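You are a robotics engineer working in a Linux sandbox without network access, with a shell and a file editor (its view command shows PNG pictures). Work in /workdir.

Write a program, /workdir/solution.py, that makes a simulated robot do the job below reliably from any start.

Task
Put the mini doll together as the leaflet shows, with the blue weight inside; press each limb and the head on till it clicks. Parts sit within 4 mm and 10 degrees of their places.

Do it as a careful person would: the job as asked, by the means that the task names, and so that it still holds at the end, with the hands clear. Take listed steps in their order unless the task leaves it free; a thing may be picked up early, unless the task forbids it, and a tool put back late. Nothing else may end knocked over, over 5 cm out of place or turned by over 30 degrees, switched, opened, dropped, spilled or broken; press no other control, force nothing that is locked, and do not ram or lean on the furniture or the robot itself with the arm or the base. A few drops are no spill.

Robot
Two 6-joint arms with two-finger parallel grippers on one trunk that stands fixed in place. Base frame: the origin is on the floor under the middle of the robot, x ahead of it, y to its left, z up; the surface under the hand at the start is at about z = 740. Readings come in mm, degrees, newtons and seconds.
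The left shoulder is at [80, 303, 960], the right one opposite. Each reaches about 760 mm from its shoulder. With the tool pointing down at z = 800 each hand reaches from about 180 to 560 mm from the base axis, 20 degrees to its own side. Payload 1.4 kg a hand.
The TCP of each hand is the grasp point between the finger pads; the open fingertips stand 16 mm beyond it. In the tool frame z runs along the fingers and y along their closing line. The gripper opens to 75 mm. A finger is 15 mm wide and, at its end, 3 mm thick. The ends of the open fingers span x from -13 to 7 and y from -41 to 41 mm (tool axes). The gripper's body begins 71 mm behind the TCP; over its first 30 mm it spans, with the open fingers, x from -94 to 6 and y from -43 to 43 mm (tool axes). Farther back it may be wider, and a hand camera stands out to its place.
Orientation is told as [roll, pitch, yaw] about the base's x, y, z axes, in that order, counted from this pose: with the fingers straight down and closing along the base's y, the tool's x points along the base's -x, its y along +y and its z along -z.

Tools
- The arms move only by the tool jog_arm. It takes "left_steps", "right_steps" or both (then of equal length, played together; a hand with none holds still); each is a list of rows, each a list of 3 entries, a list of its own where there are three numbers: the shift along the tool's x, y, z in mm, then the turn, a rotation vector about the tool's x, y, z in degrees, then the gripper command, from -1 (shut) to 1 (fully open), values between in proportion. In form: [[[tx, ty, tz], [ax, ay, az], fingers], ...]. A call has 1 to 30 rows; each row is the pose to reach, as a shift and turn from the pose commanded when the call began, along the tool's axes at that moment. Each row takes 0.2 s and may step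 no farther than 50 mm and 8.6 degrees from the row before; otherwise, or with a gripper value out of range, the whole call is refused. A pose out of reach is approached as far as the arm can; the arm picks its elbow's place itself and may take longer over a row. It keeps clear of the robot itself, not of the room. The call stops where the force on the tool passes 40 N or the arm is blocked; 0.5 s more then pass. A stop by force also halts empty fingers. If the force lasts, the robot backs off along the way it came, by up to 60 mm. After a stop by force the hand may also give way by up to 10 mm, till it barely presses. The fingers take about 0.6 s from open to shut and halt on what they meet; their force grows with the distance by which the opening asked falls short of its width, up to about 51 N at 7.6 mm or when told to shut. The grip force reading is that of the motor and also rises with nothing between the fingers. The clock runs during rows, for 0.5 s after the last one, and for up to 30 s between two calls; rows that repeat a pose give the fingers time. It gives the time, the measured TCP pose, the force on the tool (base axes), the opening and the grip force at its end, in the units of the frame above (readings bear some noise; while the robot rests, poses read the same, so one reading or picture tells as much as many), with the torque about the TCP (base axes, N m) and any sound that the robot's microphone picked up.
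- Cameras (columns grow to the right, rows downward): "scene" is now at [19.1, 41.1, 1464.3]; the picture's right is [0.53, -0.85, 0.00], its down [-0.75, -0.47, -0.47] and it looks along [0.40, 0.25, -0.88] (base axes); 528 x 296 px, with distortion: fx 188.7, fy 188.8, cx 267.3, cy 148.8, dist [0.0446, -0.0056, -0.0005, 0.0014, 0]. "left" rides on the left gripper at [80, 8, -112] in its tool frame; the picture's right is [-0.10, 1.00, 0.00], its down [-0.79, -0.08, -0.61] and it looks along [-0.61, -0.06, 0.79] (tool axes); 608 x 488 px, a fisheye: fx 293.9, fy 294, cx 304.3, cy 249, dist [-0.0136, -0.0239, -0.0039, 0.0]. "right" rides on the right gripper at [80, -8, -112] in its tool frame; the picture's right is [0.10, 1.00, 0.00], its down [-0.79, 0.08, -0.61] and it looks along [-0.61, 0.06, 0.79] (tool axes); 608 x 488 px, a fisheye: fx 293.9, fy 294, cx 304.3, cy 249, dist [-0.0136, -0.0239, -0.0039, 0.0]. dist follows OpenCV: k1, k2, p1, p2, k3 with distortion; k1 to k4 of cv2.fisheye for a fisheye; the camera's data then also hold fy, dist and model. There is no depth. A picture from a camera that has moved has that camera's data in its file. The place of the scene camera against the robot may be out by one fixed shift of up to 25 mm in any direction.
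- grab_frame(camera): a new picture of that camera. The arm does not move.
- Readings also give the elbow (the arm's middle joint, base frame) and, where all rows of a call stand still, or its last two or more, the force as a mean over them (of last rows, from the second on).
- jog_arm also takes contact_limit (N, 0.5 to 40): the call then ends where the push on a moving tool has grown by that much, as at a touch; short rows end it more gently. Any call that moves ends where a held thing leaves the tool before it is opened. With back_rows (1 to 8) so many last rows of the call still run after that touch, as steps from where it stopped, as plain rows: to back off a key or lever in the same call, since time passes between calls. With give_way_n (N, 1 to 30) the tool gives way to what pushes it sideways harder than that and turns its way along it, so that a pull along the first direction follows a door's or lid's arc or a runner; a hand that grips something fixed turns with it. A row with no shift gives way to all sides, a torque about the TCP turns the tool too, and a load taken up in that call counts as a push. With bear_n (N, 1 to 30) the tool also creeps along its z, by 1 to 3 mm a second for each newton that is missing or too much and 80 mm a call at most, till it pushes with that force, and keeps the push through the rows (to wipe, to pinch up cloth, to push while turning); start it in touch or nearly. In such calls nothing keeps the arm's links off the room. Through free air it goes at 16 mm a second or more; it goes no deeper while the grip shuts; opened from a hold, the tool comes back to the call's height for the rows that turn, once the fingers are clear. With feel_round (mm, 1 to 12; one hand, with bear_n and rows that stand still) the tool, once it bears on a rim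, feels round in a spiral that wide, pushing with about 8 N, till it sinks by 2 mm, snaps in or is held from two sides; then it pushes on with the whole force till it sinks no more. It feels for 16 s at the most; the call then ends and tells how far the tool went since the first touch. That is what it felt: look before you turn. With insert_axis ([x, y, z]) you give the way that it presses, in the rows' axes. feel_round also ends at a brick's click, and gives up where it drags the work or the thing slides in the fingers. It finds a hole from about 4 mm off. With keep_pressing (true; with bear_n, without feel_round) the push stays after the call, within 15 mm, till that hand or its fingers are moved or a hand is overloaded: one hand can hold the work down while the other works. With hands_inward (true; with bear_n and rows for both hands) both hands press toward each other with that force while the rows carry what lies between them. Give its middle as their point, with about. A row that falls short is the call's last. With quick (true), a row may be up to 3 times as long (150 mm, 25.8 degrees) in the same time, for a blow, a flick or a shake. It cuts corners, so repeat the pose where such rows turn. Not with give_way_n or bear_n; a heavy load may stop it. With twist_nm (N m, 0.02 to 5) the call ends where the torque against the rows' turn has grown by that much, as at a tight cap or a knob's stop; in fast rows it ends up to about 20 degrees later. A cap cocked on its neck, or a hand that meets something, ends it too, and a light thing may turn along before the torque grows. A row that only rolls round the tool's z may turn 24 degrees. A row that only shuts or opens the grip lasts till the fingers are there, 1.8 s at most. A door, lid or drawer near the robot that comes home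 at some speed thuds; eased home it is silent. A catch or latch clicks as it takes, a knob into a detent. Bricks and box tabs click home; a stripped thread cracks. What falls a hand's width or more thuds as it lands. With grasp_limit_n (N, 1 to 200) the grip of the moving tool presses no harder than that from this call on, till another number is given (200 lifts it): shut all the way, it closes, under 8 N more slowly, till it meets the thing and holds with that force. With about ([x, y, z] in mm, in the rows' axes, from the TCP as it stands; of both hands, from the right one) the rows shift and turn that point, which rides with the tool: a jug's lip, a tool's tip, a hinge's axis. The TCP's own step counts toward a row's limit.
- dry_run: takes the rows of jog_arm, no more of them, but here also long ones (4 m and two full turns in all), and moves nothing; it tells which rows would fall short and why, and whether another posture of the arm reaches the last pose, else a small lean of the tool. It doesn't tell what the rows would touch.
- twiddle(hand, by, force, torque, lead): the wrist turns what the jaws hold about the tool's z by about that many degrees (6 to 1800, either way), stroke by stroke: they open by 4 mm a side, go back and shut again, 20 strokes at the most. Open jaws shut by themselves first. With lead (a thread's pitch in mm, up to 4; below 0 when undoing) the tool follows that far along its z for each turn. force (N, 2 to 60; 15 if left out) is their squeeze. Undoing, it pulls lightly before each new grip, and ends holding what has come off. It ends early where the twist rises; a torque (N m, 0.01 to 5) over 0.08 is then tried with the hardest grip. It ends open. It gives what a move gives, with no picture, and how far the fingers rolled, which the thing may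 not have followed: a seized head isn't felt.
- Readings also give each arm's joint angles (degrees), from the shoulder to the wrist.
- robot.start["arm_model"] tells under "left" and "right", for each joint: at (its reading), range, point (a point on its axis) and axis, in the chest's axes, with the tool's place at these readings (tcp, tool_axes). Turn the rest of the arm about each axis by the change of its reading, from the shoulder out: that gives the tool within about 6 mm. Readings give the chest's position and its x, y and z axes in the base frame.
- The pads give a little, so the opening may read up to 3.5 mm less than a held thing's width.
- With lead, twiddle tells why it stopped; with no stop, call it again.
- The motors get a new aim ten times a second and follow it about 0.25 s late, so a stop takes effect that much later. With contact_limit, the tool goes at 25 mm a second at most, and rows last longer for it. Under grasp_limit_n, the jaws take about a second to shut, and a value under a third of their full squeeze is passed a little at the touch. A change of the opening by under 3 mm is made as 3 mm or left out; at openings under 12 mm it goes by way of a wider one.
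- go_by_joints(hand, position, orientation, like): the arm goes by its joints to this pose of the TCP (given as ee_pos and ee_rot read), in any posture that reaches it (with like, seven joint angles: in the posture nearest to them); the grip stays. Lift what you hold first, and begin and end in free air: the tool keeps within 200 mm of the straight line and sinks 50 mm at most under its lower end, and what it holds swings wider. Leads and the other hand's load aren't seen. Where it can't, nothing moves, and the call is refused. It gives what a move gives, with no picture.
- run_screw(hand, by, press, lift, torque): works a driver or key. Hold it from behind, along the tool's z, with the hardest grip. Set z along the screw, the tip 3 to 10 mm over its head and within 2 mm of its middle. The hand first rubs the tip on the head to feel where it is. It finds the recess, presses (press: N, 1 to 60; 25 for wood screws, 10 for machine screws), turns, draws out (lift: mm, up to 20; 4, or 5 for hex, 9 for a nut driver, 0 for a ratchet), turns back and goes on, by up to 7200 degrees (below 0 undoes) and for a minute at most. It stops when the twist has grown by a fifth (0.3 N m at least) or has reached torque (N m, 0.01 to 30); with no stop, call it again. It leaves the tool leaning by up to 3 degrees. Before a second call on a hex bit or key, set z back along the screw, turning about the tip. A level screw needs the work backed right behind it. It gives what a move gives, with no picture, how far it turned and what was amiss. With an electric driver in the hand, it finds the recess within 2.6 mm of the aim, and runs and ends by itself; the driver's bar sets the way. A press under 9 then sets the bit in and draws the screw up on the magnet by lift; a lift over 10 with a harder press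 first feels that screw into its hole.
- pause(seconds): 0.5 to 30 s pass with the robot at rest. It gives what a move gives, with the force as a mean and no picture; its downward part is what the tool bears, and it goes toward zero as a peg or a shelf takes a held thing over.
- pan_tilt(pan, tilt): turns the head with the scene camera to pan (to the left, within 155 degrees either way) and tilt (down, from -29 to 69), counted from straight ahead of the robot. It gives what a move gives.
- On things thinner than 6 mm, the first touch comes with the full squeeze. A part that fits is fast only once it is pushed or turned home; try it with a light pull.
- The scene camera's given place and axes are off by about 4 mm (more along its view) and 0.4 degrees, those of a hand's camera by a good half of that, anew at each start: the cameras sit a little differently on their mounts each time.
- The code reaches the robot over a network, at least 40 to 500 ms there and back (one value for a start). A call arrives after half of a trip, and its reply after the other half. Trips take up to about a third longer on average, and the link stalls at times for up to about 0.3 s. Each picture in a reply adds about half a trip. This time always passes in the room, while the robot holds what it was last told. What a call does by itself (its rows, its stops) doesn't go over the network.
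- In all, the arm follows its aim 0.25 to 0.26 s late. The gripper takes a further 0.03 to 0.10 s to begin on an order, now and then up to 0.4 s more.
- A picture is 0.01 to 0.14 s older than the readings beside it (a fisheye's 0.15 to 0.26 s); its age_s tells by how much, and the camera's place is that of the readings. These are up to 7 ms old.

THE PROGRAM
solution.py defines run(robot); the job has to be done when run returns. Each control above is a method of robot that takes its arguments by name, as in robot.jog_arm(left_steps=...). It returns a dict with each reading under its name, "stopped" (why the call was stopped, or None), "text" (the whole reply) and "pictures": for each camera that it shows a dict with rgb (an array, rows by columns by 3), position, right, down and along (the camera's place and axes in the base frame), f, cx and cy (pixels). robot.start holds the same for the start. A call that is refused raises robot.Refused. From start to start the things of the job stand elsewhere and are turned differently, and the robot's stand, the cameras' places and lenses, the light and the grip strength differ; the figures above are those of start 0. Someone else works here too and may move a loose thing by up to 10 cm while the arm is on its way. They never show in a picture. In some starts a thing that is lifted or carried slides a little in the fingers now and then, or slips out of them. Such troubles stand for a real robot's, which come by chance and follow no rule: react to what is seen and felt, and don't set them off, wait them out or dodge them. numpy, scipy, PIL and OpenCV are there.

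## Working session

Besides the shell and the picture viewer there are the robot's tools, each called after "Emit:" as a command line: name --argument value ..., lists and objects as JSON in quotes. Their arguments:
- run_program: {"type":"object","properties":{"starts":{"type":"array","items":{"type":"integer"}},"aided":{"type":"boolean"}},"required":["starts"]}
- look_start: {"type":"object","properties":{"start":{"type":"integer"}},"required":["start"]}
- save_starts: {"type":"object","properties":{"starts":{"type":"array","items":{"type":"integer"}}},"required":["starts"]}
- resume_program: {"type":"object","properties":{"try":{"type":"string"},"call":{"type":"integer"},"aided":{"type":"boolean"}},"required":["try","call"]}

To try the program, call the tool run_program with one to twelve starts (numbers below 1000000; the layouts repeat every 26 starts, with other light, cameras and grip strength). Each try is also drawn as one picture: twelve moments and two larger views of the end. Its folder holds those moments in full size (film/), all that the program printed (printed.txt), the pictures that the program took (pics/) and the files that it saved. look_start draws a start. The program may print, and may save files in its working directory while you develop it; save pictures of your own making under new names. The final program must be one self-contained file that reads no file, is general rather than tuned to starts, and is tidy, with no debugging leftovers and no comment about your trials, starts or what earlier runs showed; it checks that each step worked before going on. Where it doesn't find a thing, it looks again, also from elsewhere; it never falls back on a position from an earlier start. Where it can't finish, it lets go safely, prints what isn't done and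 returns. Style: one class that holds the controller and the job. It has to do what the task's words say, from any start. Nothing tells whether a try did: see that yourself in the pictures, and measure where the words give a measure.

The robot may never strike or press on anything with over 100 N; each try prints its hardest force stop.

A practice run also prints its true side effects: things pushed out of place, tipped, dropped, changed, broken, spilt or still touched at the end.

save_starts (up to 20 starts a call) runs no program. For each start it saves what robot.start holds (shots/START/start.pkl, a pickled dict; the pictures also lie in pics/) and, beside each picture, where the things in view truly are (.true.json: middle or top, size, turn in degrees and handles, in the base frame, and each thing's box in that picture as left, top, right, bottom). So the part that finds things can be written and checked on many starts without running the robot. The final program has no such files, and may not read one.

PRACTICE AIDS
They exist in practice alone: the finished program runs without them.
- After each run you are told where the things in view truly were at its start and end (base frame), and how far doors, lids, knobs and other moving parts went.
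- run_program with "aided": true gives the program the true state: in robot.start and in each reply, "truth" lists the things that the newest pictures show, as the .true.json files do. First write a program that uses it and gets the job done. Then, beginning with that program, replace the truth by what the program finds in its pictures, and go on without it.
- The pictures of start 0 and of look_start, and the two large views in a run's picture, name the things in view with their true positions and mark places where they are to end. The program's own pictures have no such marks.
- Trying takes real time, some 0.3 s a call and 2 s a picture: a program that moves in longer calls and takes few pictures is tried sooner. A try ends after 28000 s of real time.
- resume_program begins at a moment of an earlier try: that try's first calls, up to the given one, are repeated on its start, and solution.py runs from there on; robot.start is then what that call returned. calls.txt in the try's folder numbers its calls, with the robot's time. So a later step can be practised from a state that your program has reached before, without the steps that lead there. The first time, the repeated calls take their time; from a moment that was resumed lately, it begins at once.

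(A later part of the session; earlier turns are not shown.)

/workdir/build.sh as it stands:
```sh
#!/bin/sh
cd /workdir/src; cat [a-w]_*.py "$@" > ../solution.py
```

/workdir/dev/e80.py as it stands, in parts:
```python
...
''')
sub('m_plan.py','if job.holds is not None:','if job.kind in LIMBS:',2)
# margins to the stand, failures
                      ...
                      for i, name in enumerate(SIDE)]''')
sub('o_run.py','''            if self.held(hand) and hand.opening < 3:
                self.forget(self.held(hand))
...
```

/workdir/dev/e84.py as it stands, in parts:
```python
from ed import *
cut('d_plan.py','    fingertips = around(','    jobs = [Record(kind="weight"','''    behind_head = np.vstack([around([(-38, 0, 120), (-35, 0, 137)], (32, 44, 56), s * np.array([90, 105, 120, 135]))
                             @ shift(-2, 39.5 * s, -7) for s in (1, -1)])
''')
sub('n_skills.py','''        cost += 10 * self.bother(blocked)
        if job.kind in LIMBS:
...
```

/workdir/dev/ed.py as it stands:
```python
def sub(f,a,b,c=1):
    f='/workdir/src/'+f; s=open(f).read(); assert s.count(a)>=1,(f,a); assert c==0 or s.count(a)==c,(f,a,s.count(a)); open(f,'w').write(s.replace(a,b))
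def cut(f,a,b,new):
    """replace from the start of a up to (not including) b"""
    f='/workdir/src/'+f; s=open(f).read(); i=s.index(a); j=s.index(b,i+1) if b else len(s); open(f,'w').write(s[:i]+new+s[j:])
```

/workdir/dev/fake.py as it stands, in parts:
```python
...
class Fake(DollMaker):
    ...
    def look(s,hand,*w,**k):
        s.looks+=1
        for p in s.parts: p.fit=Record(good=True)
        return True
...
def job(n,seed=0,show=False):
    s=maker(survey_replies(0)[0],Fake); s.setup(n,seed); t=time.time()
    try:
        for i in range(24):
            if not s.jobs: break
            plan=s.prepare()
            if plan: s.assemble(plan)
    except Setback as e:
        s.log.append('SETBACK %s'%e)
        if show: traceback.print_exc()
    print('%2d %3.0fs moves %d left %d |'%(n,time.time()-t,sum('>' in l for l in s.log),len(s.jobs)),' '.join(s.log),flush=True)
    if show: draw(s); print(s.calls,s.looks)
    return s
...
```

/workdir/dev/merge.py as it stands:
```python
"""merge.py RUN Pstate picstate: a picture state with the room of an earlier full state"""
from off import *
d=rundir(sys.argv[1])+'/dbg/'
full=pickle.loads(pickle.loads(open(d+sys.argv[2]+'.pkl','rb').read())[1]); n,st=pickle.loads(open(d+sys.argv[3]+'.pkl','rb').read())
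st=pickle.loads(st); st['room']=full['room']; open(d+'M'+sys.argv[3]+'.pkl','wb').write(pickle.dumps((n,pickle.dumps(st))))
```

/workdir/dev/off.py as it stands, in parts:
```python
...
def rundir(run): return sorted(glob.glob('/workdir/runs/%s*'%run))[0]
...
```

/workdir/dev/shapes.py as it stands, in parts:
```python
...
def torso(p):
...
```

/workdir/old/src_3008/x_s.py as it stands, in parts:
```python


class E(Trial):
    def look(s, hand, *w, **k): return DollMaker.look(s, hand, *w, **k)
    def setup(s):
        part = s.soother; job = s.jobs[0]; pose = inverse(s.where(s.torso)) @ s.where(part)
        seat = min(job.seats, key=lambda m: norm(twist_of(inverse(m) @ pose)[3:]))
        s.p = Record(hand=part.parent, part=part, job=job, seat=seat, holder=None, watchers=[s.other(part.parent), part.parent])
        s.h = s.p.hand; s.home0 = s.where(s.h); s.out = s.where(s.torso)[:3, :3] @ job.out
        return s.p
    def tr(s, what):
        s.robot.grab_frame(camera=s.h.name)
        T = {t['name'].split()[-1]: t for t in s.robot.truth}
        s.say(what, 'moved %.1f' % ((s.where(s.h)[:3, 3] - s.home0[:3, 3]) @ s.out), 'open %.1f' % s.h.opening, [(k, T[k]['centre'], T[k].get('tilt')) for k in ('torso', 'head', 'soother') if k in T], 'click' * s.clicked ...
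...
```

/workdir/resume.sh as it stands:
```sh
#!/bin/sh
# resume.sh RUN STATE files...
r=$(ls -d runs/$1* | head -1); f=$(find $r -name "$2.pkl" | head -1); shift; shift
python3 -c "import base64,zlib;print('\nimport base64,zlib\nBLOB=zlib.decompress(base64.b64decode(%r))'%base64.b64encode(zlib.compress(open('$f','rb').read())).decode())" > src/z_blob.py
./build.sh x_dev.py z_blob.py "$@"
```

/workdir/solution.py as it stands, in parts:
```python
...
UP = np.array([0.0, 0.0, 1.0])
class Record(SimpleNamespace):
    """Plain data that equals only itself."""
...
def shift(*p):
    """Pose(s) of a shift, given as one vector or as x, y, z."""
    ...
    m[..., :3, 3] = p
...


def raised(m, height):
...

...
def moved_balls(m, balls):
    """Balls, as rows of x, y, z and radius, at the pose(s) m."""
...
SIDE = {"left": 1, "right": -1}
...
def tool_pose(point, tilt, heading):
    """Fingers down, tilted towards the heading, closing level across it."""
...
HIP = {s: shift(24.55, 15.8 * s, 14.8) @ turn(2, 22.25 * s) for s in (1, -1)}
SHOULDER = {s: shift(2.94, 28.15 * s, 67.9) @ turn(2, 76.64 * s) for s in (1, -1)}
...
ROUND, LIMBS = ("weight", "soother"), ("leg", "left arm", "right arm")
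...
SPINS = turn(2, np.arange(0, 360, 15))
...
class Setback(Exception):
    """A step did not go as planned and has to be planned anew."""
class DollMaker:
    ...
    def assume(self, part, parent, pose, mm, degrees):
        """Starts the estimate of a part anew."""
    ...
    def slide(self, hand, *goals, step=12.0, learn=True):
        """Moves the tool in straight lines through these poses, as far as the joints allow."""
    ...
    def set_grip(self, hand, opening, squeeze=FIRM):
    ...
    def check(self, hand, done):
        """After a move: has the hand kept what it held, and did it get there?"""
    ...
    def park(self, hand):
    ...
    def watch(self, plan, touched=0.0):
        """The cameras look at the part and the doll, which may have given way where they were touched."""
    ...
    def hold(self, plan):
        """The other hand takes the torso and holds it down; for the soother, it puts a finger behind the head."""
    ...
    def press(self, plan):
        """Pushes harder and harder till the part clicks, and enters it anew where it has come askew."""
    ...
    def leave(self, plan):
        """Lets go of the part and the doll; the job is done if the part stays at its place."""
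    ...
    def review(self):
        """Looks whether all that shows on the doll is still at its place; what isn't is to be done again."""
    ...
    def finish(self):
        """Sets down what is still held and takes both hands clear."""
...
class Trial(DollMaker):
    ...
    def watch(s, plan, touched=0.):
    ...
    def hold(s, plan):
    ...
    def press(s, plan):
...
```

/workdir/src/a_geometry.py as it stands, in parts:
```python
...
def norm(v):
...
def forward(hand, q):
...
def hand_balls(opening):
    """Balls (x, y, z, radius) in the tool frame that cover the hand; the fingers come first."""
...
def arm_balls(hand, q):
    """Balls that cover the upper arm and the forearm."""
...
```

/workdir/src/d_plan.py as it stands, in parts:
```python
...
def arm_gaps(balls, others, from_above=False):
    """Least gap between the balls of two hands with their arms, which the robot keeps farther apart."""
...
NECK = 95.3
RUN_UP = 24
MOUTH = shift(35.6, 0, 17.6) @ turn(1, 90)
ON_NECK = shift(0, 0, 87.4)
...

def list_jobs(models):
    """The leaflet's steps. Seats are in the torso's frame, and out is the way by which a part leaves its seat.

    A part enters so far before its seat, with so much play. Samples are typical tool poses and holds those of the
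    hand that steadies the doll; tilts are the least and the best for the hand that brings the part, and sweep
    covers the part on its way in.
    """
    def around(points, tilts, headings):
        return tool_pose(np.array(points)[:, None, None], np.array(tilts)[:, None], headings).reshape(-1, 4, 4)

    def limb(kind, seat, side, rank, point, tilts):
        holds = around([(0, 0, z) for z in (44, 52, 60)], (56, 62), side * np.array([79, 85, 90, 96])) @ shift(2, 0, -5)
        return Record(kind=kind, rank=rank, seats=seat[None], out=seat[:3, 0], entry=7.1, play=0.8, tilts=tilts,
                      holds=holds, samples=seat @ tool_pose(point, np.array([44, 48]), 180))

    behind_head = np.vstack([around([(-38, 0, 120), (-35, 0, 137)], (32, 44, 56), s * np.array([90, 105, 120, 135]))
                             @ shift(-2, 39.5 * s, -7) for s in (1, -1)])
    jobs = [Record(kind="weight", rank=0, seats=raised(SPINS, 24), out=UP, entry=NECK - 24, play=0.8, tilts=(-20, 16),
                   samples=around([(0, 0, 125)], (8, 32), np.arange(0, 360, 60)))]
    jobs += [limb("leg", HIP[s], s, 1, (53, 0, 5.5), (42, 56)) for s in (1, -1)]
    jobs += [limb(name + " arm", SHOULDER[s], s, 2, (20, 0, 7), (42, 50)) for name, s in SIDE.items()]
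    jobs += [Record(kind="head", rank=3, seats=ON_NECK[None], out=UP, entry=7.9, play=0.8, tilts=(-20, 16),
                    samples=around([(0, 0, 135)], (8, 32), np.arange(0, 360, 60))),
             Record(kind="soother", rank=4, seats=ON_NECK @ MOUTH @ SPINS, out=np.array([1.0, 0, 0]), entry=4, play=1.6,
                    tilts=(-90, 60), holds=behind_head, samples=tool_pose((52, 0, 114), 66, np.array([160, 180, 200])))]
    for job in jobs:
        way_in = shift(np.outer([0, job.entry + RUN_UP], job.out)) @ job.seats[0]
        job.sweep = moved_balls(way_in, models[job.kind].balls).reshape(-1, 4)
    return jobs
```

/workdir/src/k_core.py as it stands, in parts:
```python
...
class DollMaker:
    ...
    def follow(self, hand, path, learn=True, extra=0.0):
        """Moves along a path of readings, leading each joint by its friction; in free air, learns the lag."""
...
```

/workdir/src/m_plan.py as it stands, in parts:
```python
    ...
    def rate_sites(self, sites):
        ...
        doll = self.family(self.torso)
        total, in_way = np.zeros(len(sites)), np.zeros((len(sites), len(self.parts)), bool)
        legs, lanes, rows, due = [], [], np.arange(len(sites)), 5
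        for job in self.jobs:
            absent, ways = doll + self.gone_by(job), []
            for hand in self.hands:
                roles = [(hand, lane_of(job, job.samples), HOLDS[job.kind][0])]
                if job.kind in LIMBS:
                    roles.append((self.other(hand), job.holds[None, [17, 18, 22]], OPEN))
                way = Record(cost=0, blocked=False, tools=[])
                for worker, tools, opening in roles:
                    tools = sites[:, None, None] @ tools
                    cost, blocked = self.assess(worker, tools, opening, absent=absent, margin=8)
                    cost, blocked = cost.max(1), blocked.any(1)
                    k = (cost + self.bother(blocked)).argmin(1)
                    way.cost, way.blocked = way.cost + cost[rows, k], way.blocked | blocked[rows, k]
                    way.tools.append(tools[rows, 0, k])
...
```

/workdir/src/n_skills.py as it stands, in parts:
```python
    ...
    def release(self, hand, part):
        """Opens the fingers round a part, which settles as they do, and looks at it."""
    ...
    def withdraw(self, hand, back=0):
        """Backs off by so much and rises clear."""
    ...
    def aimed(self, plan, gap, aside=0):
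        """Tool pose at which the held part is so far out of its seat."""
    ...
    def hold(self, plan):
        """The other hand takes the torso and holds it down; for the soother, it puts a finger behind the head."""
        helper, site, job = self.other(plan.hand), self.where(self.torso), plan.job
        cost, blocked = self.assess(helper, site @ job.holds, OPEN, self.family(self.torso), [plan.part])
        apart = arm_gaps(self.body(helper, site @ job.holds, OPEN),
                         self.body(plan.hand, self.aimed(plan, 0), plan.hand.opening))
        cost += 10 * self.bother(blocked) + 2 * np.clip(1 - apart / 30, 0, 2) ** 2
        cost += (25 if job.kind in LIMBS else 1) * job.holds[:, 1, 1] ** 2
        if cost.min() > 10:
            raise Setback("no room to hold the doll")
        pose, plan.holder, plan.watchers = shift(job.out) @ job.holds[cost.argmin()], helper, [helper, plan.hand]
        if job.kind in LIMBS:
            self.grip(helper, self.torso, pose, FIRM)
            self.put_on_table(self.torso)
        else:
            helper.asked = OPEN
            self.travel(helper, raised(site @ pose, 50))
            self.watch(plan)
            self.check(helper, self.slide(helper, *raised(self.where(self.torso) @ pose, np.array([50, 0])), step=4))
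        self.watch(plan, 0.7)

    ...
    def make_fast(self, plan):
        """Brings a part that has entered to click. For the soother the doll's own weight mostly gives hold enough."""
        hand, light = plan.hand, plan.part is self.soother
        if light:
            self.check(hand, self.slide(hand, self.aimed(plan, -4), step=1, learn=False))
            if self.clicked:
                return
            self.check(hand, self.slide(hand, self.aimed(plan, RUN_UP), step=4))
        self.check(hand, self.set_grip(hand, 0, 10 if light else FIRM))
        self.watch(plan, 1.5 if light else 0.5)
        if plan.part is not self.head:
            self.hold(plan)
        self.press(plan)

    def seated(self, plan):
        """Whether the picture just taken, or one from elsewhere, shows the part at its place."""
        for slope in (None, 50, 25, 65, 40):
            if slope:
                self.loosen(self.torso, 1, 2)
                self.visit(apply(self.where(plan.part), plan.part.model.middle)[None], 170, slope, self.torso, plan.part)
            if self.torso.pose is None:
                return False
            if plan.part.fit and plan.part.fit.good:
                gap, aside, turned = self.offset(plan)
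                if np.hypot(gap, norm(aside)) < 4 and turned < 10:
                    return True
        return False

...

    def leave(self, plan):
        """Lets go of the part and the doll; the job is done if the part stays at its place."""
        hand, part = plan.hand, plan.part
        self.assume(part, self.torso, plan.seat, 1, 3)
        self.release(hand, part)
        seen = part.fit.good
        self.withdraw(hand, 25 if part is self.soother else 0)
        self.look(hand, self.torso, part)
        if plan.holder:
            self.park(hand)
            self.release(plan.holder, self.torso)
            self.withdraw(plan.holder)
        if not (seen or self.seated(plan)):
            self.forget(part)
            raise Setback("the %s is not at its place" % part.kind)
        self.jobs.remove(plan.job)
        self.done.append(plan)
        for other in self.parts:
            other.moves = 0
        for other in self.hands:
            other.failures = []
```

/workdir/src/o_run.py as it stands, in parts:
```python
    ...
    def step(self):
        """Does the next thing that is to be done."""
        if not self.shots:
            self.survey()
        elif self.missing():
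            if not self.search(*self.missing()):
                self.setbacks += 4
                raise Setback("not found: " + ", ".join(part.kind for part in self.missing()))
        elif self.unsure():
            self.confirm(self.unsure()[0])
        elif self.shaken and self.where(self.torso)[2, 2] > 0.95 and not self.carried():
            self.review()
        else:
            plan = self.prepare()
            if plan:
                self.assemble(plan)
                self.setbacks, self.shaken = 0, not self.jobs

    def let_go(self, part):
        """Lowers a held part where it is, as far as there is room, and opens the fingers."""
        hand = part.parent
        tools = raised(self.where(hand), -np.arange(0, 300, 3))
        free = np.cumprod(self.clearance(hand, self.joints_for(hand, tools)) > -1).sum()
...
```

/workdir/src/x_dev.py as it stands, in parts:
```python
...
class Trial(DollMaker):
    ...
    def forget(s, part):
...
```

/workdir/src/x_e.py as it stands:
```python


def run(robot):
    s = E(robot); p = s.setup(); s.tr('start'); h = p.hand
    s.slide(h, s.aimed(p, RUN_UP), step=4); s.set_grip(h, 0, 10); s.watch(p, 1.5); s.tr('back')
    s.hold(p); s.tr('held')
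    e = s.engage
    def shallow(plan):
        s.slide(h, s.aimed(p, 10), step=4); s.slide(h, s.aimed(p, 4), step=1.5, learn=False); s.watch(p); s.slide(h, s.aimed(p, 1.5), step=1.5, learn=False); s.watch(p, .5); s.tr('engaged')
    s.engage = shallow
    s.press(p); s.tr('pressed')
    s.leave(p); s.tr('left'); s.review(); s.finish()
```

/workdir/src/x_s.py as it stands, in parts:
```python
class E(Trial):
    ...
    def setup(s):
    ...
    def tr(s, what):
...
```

Emit:
resume_program --try "049_start118" --call 724 --aided true

```text
start 118: the program crashed; ended at 1180 s after 10 calls; force stops 0; side effects: md soother is still touched; picture: runs/053_start118/film.png
truly, at the start (base frame, mm): mini doll torso middle [545.0, -193.0, 788.0], turned 166.0 degrees; body weight middle [744.0, 110.0, 781.0], turned -93.0 degrees; mini doll leg middle [498.0, 246.0, 758.0], turned 13.0 degrees; mini doll leg middle [524.0, 6.0, 758.0], turned -5.0 degrees; mini doll arm middle [625.0, 155.0, 750.0], turned 153.0 degrees; mini doll arm middle [703.0, -38.0, 750.0], turned 174.0 degrees; mini doll head middle [503.0, 100.0, 774.0], turned 76.0 degrees; magnetic soother middle [672.0, -137.0, 748.0], turned -150.0 degrees
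truly, at the end (base frame, mm): mini doll torso middle [526.0, -155.0, 788.0], turned -90.0 degrees; mini doll leg middle [463.0, -124.0, 760.0], turned -117.0 degrees; mini doll leg middle [463.0, -186.0, 760.0], turned 118.0 degrees; mini doll arm middle [498.0, -109.0, 810.0], turned -166.0 degrees; mini doll arm middle [498.0, -201.0, 810.0], turned 166.0 degrees; mini doll head middle [523.0, -155.0, 862.0], turned -91.0 degrees; magnetic soother middle [462.0, -155.0, 849.0], turned -95.0 degrees; pink baby t-shirt middle [633.0, -500.0, 742.0], its own corners (two of the hem, then the upper outer ends) [[466.0, -653.0, 742.0], [438.0, -385.0, 745.0], [699.0, -283.0, 743.0], [743.0, -699.0, 743.0]], the middle of its top edge [793.0, -483.0, 742.0], 100% lying open
#725 start moved 0.0 open 11.7 [('torso', [527.0, -155.0, 788.0], 1), ('head', [525.0, -155.0, 862.0], 1), ('soother', [484.0, -154.0, 846.0], 93)] 
#733 read [ 0.07 -3.27 22.64] seen [-2.06 -2.35 21.25  1.23 -0.02  0.03] F [ 1.5 -0.1 -2.1]
#734 back moved 22.5 open 10.9 [('torso', [526.0, -155.0, 788.0], 0), ('head', [523.0, -155.0, 862.0], 0), ('soother', [462.0, -155.0, 849.0], 93)] 
#734 HOLD
Traceback (most recent call last):
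  File "solution.py", line 2460, in run
    s.hold(p); s.tr('held')
    ~~~~~~^^^
  File "solution.py", line 2418, in hold
    s.plan = plan; s.dump('hold%04d' % s.robot.n); s.say('HOLD'); super().hold(plan)
                                                                  ~~~~~~~~~~~~^^^^^^
  File "solution.py", line 2093, in hold
    raise Setback("no room to hold the doll")
<run_path>.Setback: no room to hold the doll
```

```bash
cd /workdir/dev; export OMP_NUM_THREADS=1 OPENBLAS_NUM_THREADS=1; cat > e85.py <<'E'
from ed import *
cut('d_plan.py','def list_jobs(models):',None,'''def list_jobs(models):
    """The leaflet's steps. Seats are in the torso's frame, and out is the way by which a part leaves its seat.

    A part enters so far before its seat, with so much play; sweep covers it on its way in. Samples are typical poses
    of the hand that brings it, and tilts the least and the best for that hand. Holds are the poses of the hand that
    steadies the doll; the plan has to provide for one where the job is two-handed.
    """
    def fan(points, tilts, headings):
        return tool_pose(np.array(points)[:, None, None], np.array(tilts)[:, None], headings).reshape(-1, 4, 4)

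    def from_above(kind, rank, seats, entry, z):
        return Record(kind=kind, rank=rank, seats=seats, out=UP, entry=entry, play=0.8, tilts=(-20, 16),
                      samples=fan([(0, 0, z)], (8, 32), np.arange(0, 360, 60)), two_handed=False)

    def limb(kind, rank, seat, side, point, tilts):
        holds = fan([(0, 0, z) for z in (44, 52, 60)], (56, 62), side * np.array([79, 85, 90, 96])) @ shift(2, 0, -5)
        return Record(kind=kind, rank=rank, seats=seat[None], out=seat[:3, 0], entry=7.1, play=0.8, tilts=tilts,
                      samples=seat @ fan([point], (44, 48), 180), two_handed=True, holds=holds,
                      sample_holds=holds[[17, 18, 22]])

    behind_head = np.vstack([fan([(-38, 0, 120), (-35, 0, 137)], (32, 44, 56), s * np.array([90, 105, 120, 135]))
                             @ shift(-2, 39.5 * s, -7) for s in (1, -1)])
    jobs = [from_above("weight", 0, raised(SPINS, 24), NECK - 24, 125),
            *[limb("leg", 1, HIP[s], s, (53, 0, 5.5), (42, 56)) for s in (1, -1)],
            *[limb(name + " arm", 2, SHOULDER[s], s, (20, 0, 7), (42, 50)) for name, s in SIDE.items()],
            from_above("head", 3, ON_NECK[None], 7.9, 135),
            Record(kind="soother", rank=4, seats=ON_NECK @ MOUTH @ SPINS, out=np.array([1.0, 0, 0]), entry=4, play=1.6,
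                   tilts=(-90, 60), samples=fan([(52, 0, 114)], [66], np.array([160, 180, 200])), two_handed=False,
                   holds=behind_head, sample_holds=behind_head[[9, 10, 33, 34]])]
    for job in jobs:
        way_in = shift(np.outer([0, job.entry + RUN_UP], job.out)) @ job.seats[0]
        job.sweep = moved_balls(way_in, models[job.kind].balls).reshape(-1, 4)
    return jobs
''')
sub('m_plan.py','if job.kind in LIMBS:','if job.two_handed:',2)
sub('m_plan.py','job.holds[None, [17, 18, 22]]','job.sample_holds[None]')
sub('n_skills.py','''            self.check(hand, self.slide(hand, self.aimed(plan, RUN_UP), step=4))
''','''            plan.job.two_handed = True
            self.check(hand, self.slide(hand, self.aimed(plan, RUN_UP), step=4))
''')
sub('n_skills.py','if plan.part is not self.head:','if plan.job.two_handed:')
E
python3 e85.py; ls ../runs/049_start114/dbg | grep P05; python3 merge.py 049_start114 P0575 0619; cd ..; sed -i 's/s = E(robot); p = s.setup();/s = E(robot); p = s.setup(); p.job.two_handed = True;/' src/x_e.py; ./resume.sh 049_start114 M0619 x_s.py x_e.py; python3 -m py_compile solution.py
```

```text
P0525.pkl
P0575.pkl
```

Emit:
resume_program --try "049_start114" --call 619 --aided true

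```text
start 114: the program crashed; ended at 986 s after 22 calls; force stops 0; side effects: md soother is still touched; picture: runs/054_start114/film.png
truly, at the start (base frame, mm): mini doll torso middle [464.0, 153.0, 788.0], turned -141.0 degrees; body weight middle [543.0, 154.0, 781.0], turned -44.0 degrees; mini doll leg middle [435.0, 289.0, 758.0], turned 23.0 degrees; mini doll leg middle [455.0, -4.0, 758.0], turned 14.0 degrees; mini doll arm middle [667.0, 327.0, 750.0], turned -144.0 degrees; mini doll arm middle [552.0, 3.0, 750.0], turned 165.0 degrees; mini doll head middle [646.0, 204.0, 774.0], turned 57.0 degrees; magnetic soother middle [607.0, -91.0, 748.0], turned 166.0 degrees; pink baby t-shirt middle [584.0, -450.0, 742.0], its own corners (two of the hem, then the upper outer ends) [[417.0, -603.0, 742.0], [388.0, -335.0, 745.0], [649.0, -232.0, 743.0], [693.0, -648.0, 743.0]], the middle of its top edge [743.0, -433.0, 742.0], 100% lying open
truly, at the end (base frame, mm): mini doll torso middle [493.0, 88.0, 788.0], turned -105.0 degrees; mini doll leg middle [440.0, 135.0, 760.0], turned -142.0 degrees; mini doll leg middle [424.0, 74.0, 760.0], turned 111.0 degrees; mini doll arm middle [477.0, 140.0, 809.0], turned 179.0 degrees; mini doll arm middle [453.0, 51.0, 810.0], turned 151.0 degrees; mini doll head middle [490.0, 89.0, 862.0], turned -105.0 degrees; magnetic soother middle [427.0, 105.0, 845.0], turned 73.0 degrees; leaflet middle [834.0, 150.0, 873.0], turned -86.0 degrees
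#620 start moved 0.0 open 11.0 [('torso', [493.0, 88.0, 788.0], 0), ('head', [490.0, 89.0, 862.0], 0), ('soother', [450.0, 100.0, 847.0], 91)] 
#630 read [-2.   -0.51 25.13] seen [-0.81 -1.52 23.09 -0.18  0.04 -0.22] F [-1.1 -3.3 -0.3]
#631 back moved 24.4 open 11.0 [('torso', [493.0, 88.0, 788.0], 0), ('head', [490.0, 89.0, 862.0], 0), ('soother', [427.0, 105.0, 845.0], 91)] 
#631 HOLD
#635 read [-0.67 -1.39 23.33] seen [-0.87 -1.27 23.94 -0.01  0.   -0.44] F [-0.3 -3.9  0.7]
#640 read [-0.91 -0.81 24.35] seen [-0.94 -0.71 24.18  0.07  0.03 -0.64] F [ 0.1 -2.8 -0.8]
#641 held moved 24.3 open 11.0 [('torso', [493.0, 88.0, 788.0], 0), ('head', [490.0, 89.0, 862.0], 0), ('soother', [427.0, 105.0, 845.0], 91)] 
Traceback (most recent call last):
  File "solution.py", line 2470, in run
    s.press(p); s.tr('pressed')
    ~~~~~~~^^^
  File "solution.py", line 2427, in press
    s.plan = plan; s.dump('press%04d' % s.robot.n); super().press(plan)
                   ~~~~~~^^^^^^^^^^^^^^^^^^^^^^^^^
  File "solution.py", line 2369, in dump
    open('dbg/%s.pkl' % name, 'wb').write(pickle.dumps((s.robot.n, s.state(not name.isdigit()))))
                                                                   ~~~~~~~^^^^^^^^^^^^^^^^^^^^
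  File "solution.py", line 2365, in state
    return pickle.dumps({k: v for k, v in s.__dict__.items() if k not in ('robot', 'models', 'view', 'shots', 'plan') and (full or k != 'room')}, 4)
           ~~~~~~~~~~~~^^^^^^^^^^^^^^^^^^^^^^^^^^^^^^^^^^^^^^^^^^^^^^^^^^^^^^^^^^^^^^^^^^^^^^^^^^^^^^^^^^^^^^^^^^^^^^^^^^^^^^^^^^^^^^^^^^^^^^^^^^^^^
AttributeError: Can't get local object 'run.<locals>.shallow'
```

```bash
cd /workdir; cat > src/x_e.py <<'E'


class F(E):
    def engage(s, p):
        h = p.hand
        s.slide(h, s.aimed(p, 10), step=4); s.slide(h, s.aimed(p, 5), step=1.5, learn=False); s.watch(p); s.slide(h, s.aimed(p, 1.5), step=1.5, learn=False); s.watch(p, .5); s.tr('engaged')
    def pulse(s, *a):
        r = super().pulse(*a); s.tr('pulsed'); return r


def run(robot):
    s = F(robot); p = s.setup(); p.job.two_handed = True; s.tr('start'); h = p.hand
    s.slide(h, s.aimed(p, RUN_UP), step=4); s.set_grip(h, 0, 10); s.watch(p, 1.5); s.tr('back')
    s.hold(p); s.tr('held')
    s.press(p); s.tr('pressed')
    s.leave(p); s.tr('left'); s.review(); s.finish()
E
./resume.sh 049_start114 M0619 x_s.py x_e.py; python3 -m py_compile solution.py
```

```text
(no output)
```

Emit:
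resume_program --try "049_start114" --call 619 --aided true

```text
start 114: the program crashed; ended at 1002 s after 35 calls; force stops 0; side effects: md head is still touched; picture: runs/055_start114/film.png
truly, at the start (base frame, mm): mini doll torso middle [464.0, 153.0, 788.0], turned -141.0 degrees; body weight middle [543.0, 154.0, 781.0], turned -44.0 degrees; mini doll leg middle [435.0, 289.0, 758.0], turned 23.0 degrees; mini doll leg middle [455.0, -4.0, 758.0], turned 14.0 degrees; mini doll arm middle [667.0, 327.0, 750.0], turned -144.0 degrees; mini doll arm middle [552.0, 3.0, 750.0], turned 165.0 degrees; mini doll head middle [646.0, 204.0, 774.0], turned 57.0 degrees; magnetic soother middle [607.0, -91.0, 748.0], turned 166.0 degrees; pink baby t-shirt middle [584.0, -450.0, 742.0], its own corners (two of the hem, then the upper outer ends) [[417.0, -603.0, 742.0], [388.0, -335.0, 745.0], [649.0, -232.0, 743.0], [693.0, -648.0, 743.0]], the middle of its top edge [743.0, -433.0, 742.0], 100% lying open
truly, at the end (base frame, mm): mini doll torso middle [493.0, 88.0, 788.0], turned -106.0 degrees; mini doll leg middle [440.0, 135.0, 760.0], turned -145.0 degrees; mini doll leg middle [424.0, 74.0, 760.0], turned 122.0 degrees; mini doll arm middle [478.0, 140.0, 809.0], turned 178.0 degrees; mini doll arm middle [453.0, 51.0, 810.0], turned 151.0 degrees; mini doll head middle [490.0, 89.0, 862.0], turned -106.0 degrees; magnetic soother middle [451.0, 99.0, 846.0], turned 74.0 degrees; leaflet middle [834.0, 150.0, 873.0], turned -86.0 degrees
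('soother', [450.0, 100.0, 847.0], 91)] 
#627 read [-2.04 -0.58 24.83] seen [-0.6  -1.55 22.55 -0.08 -0.1   0.43] F [-1.7 -4.4  0.3]
#628 back moved 23.9 open 11.0 [('torso', [493.0, 88.0, 788.0], 0), ('head', [490.0, 89.0, 862.0], 0), ('soother', [428.0, 104.0, 845.0], 91)] 
#628 HOLD
#631 read [-0.6  -1.32 22.7 ] seen [-0.74 -1.49 23.57  0.18 -0.04  0.28] F [ 0.2 -3.6  0. ]
#635 read [-0.75 -1.16 23.77] seen [-0.84 -0.87 24.08  0.14  0.16  0.29] F [-0.8 -4.1  0.5]
#636 held moved 23.7 open 11.0 [('torso', [493.0, 88.0, 788.0], 0), ('head', [490.0, 89.0, 862.0], 0), ('soother', [427.0, 105.0, 845.0], 91)] 
#642 read [ 0.42 -0.2   5.97] seen [ 0.05  0.94  7.91  0.11 -0.07 -0.22] F [-1.7 -3.7 -0.2]
#645 read [1.04 0.77 1.44] seen [ 0.69  0.22  2.05  0.69 -0.4  -0.43] F [-1.1  1.8 -0.1]
#646 engaged moved 0.8 open 11.0 [('torso', [493.0, 88.0, 788.0], 0), ('head', [490.0, 89.0, 862.0], 0), ('soother', [449.0, 100.0, 847.0], 91)] 
#647 jog_arm ['heard: snap']
#647 pulse soother (3, 0) True SNAP
#648 pulsed moved 0.5 open 11.0 [('torso', [492.0, 88.0, 788.0], 1), ('head', [489.0, 88.0, 862.0], 1), ('soother', [450.0, 99.0, 846.0], 91)] click
#649 pressed moved 0.5 open 11.0 [('torso', [492.0, 88.0, 788.0], 1), ('head', [489.0, 88.0, 862.0], 1), ('soother', [450.0, 99.0, 846.0], 91)] click
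#652 jog_arm ['right hand out of reach, approached as far as the arm can: row 10 (row 10: the arm would meet the other arm; short by 7.0 mm and 0.0 degrees)']
#654 jog_arm ['right hand out of reach, approached as far as the arm can: row 1 (row 1: the arm would meet the other arm; short by 3.0 mm and 0.0 degrees)']
Traceback (most recent call last):
  File "solution.py", line 2475, in run
    s.leave(p); s.tr('left'); s.review(); s.finish()
    ~~~~~~~^^^
  File "solution.py", line 2216, in leave
    self.park(hand)
    ~~~~~~~~~^^^^^^
  File "solution.py", line 1553, in park
    self.travel(hand, self.home(hand))
    ~~~~~~~~~~~^^^^^^^^^^^^^^^^^^^^^^^
  File "solution.py", line 1534, in travel
    self.check(hand, self.follow(hand, self.route(hand, goal)))
    ~~~~~~~~~~^^^^^^^^^^^^^^^^^^^^^^^^^^^^^^^^^^^^^^^^^^^^^^^^^
  File "solution.py", line 1545, in check
    raise Setback("the %s hand was stopped" % hand.name)
<run_path>.Setback: the right hand was stopped
```

```bash
cd /workdir/dev; export OMP_NUM_THREADS=1 OPENBLAS_NUM_THREADS=1; cat > v3.py <<'E'
from off import *
d=rundir('055'); print(os.listdir(d+'/dbg')[-8:])
rows=np.loadtxt(d+'/dbg/follow.txt')
last={}
for r in rows:
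    last[int(r[1])]=r[4:].reshape(5,6)[4]
    if r[0]>=646 and len(last)==2:
        B=[np.vstack([moved_balls(forward(n,last[i]),hand_balls(o)),arm_balls(n,last[i])]) for i,(n,o) in enumerate((('left',75),('right',32)))]
        D=norm(B[0][:,None,:3]-B[1][None,:,:3])-B[0][:,None,3]-B[1][None,:,3]; i,j=np.unravel_index(D.argmin(),D.shape)
        print(int(r[0]),'gap %.0f'%D.min(),i,j,B[0][i],B[1][j],'armgap %.0f'%arm_gaps(B[0],B[1]), [forward(n,last[i])[:3,3] for i,n in enumerate(SIDE)])
E
python3 v3.py; grep -h "other arm" ../runs/*/printed.txt | wc -l;  grep -l "other arm" ../runs/*/printed.txt
```

```text
['follow.txt', '0653.pic', '0651.pkl', '0641.pkl', '0630.pkl', '0627.pic', '0642.pkl', '0653.pkl']
652 gap 46 73 77 [ 265.16  247.29 1141.38   42.  ] [ 259.18  131.88 1081.18   42.  ] armgap 6 [array([563.8,  92.5, 890.6]), array([402.9, 126.5, 906.9])]
654 gap 46 74 77 [ 325.58  231.76 1132.16   42.  ] [ 259.28  131.97 1081.17   42.  ] armgap 6 [array([563.8,  92.5, 890.6]), array([403.  , 126.6 , 906.89])]
16
../runs/017_start13/printed.txt
../runs/019_start13/printed.txt
../runs/020_start13/printed.txt
../runs/022_start13/printed.txt
../runs/034_start10/printed.txt
../runs/036_start16/printed.txt
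../runs/039_start0/printed.txt
../runs/055_start114/printed.txt
```

View /workdir/runs/055_start114/film.png

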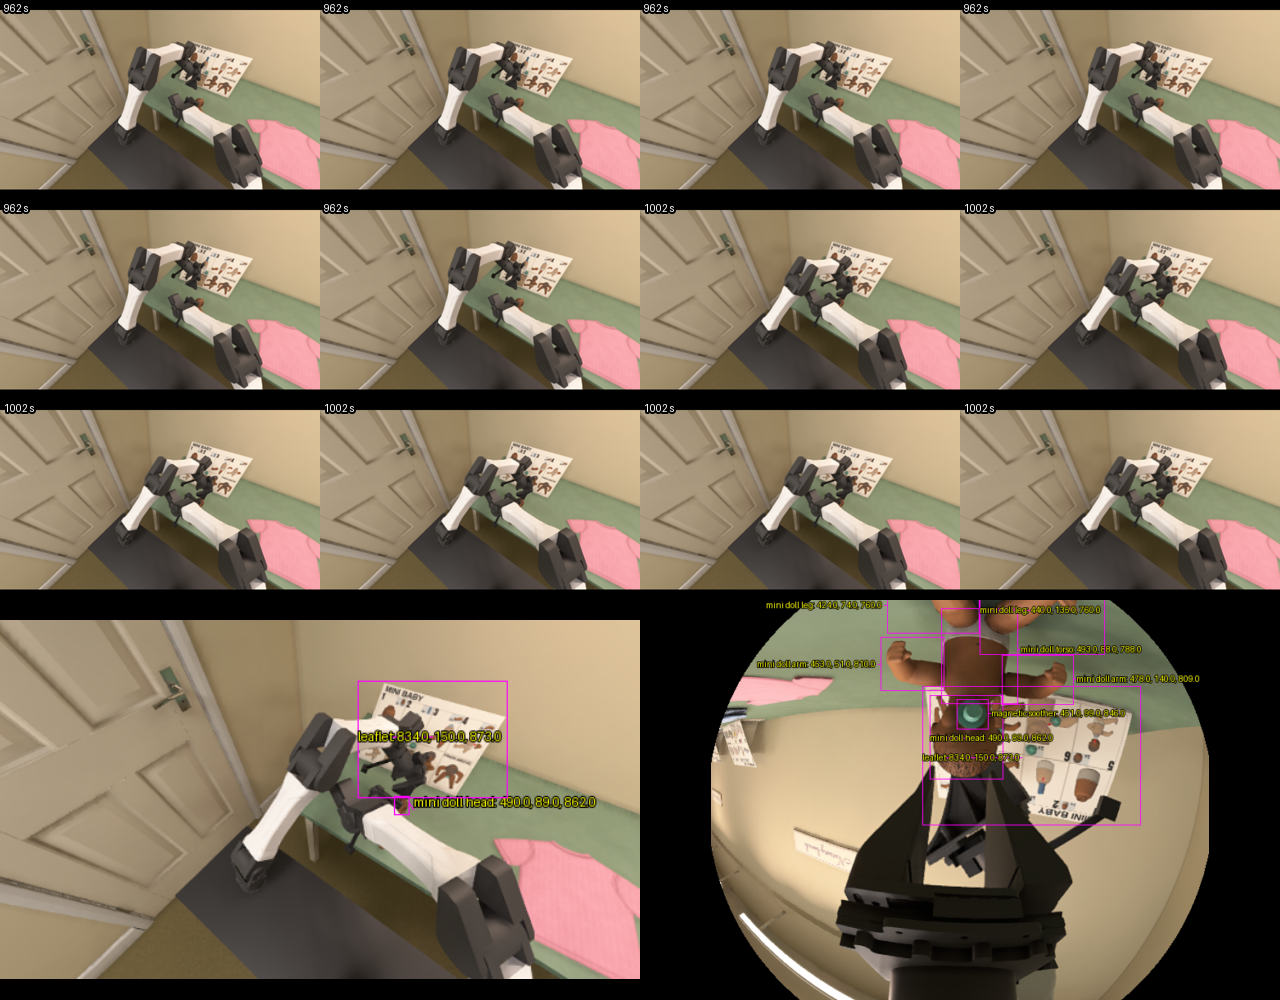

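```bash
cd /workdir/dev; export OMP_NUM_THREADS=1 OPENBLAS_NUM_THREADS=1; cat > e86.py <<'E'
from ed import *
cut('n_skills.py','    def leave(self, plan):',None,'''    def undo(self, plan):
        """The part is not at its place after all, so its job is to be done again."""
        self.forget(plan.part)
        self.done.remove(plan)
        self.jobs = sorted(self.jobs + [plan.job], key=lambda job: job.rank)

    def leave(self, plan):
        """Lets go of the part and of the doll, and checks that the part stays at its place."""
        hand, part, light = plan.hand, plan.part, plan.part is self.soother
        self.assume(part, self.torso, plan.seat, 1, 3)
        self.jobs.remove(plan.job)
        self.done.append(plan)
        self.shaken = True
        if plan.holder and light:
            self.withdraw(plan.holder)
            self.park(plan.holder)
        self.release(hand, part)
        seen = part.fit.good
        self.withdraw(hand, 25 * light)
        self.look(hand, self.torso, part)
        if plan.holder and not light:
            self.park(hand)
            self.release(plan.holder, self.torso)
            self.withdraw(plan.holder)
        if not (seen or self.seated(plan)):
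            self.undo(plan)
            raise Setback("the %s is not at its place" % part.kind)
''')
sub('o_run.py','''                if self.torso.pose is None:
                    return
                self.done.remove(plan)
                self.jobs = sorted(self.jobs + [plan.job], key=lambda job: job.rank)
                self.forget(plan.part)
''','''                self.undo(plan)
''')
sub('o_run.py','''                self.setbacks, self.shaken = 0, not self.jobs
''','''                self.setbacks, self.shaken = 0, not self.jobs
                for part in self.parts:
                    part.moves = 0
                for hand in self.hands:
                    hand.failures = []
''')
sub('n_skills.py','2 * np.clip(1 - apart / 30, 0, 2) ** 2\n','2 * np.clip(1 - apart / 30, 0, 2) ** 2 + 3 * (apart < 10)\n')
E
python3 e86.py; sed -i "s/            if plan: s.assemble(plan)/            if plan:\n                s.assemble(plan)\n                for p in s.parts: p.moves=0/" fake.py; timeout 560 python3 fake.py 2>&1 | awk '{n=gsub(/CLOSE/,"CLOSE"); print $1,$2,$4,$6,n, ($0~/SETBACK|NOOBS|ARMS|LIMIT/ ? $0 : "")}' | cut -c1-300 | tr '\n' ';'; cd ..; ./build.sh x_dev.py; python3 -m py_compile solution.py
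```

```text
0 28s 3 0 0 ;1 30s 4 0 0 ;2 25s 5 0 0 ;3 36s 4 0 1 ;4 20s 2 0 0 ;5 24s 4 0 0 ;6 31s 4 0 1 ;7 24s 5 0 0 ;8 23s 4 0 0 ;9 20s 4 0 0 ;10 20s 3 0 0 ;11 17s 2 0 0 ;13 21s 5 0 0 ;12 29s 4 0 1 ;14 23s 6 0 0 ;15 25s 5 0 0 ;17 13s 3 0 0 ;16 23s 3 0 2 ;18 23s 5 0 0 ;19 22s 4 0 0 ;20 20s 2 0 0 ;21 20s 4 0 0 ;22 23s 4 0 0 ;23 29s 4 0 3 ;24 18s 2 0 0 ;25 17s 2 0 0 ;
```

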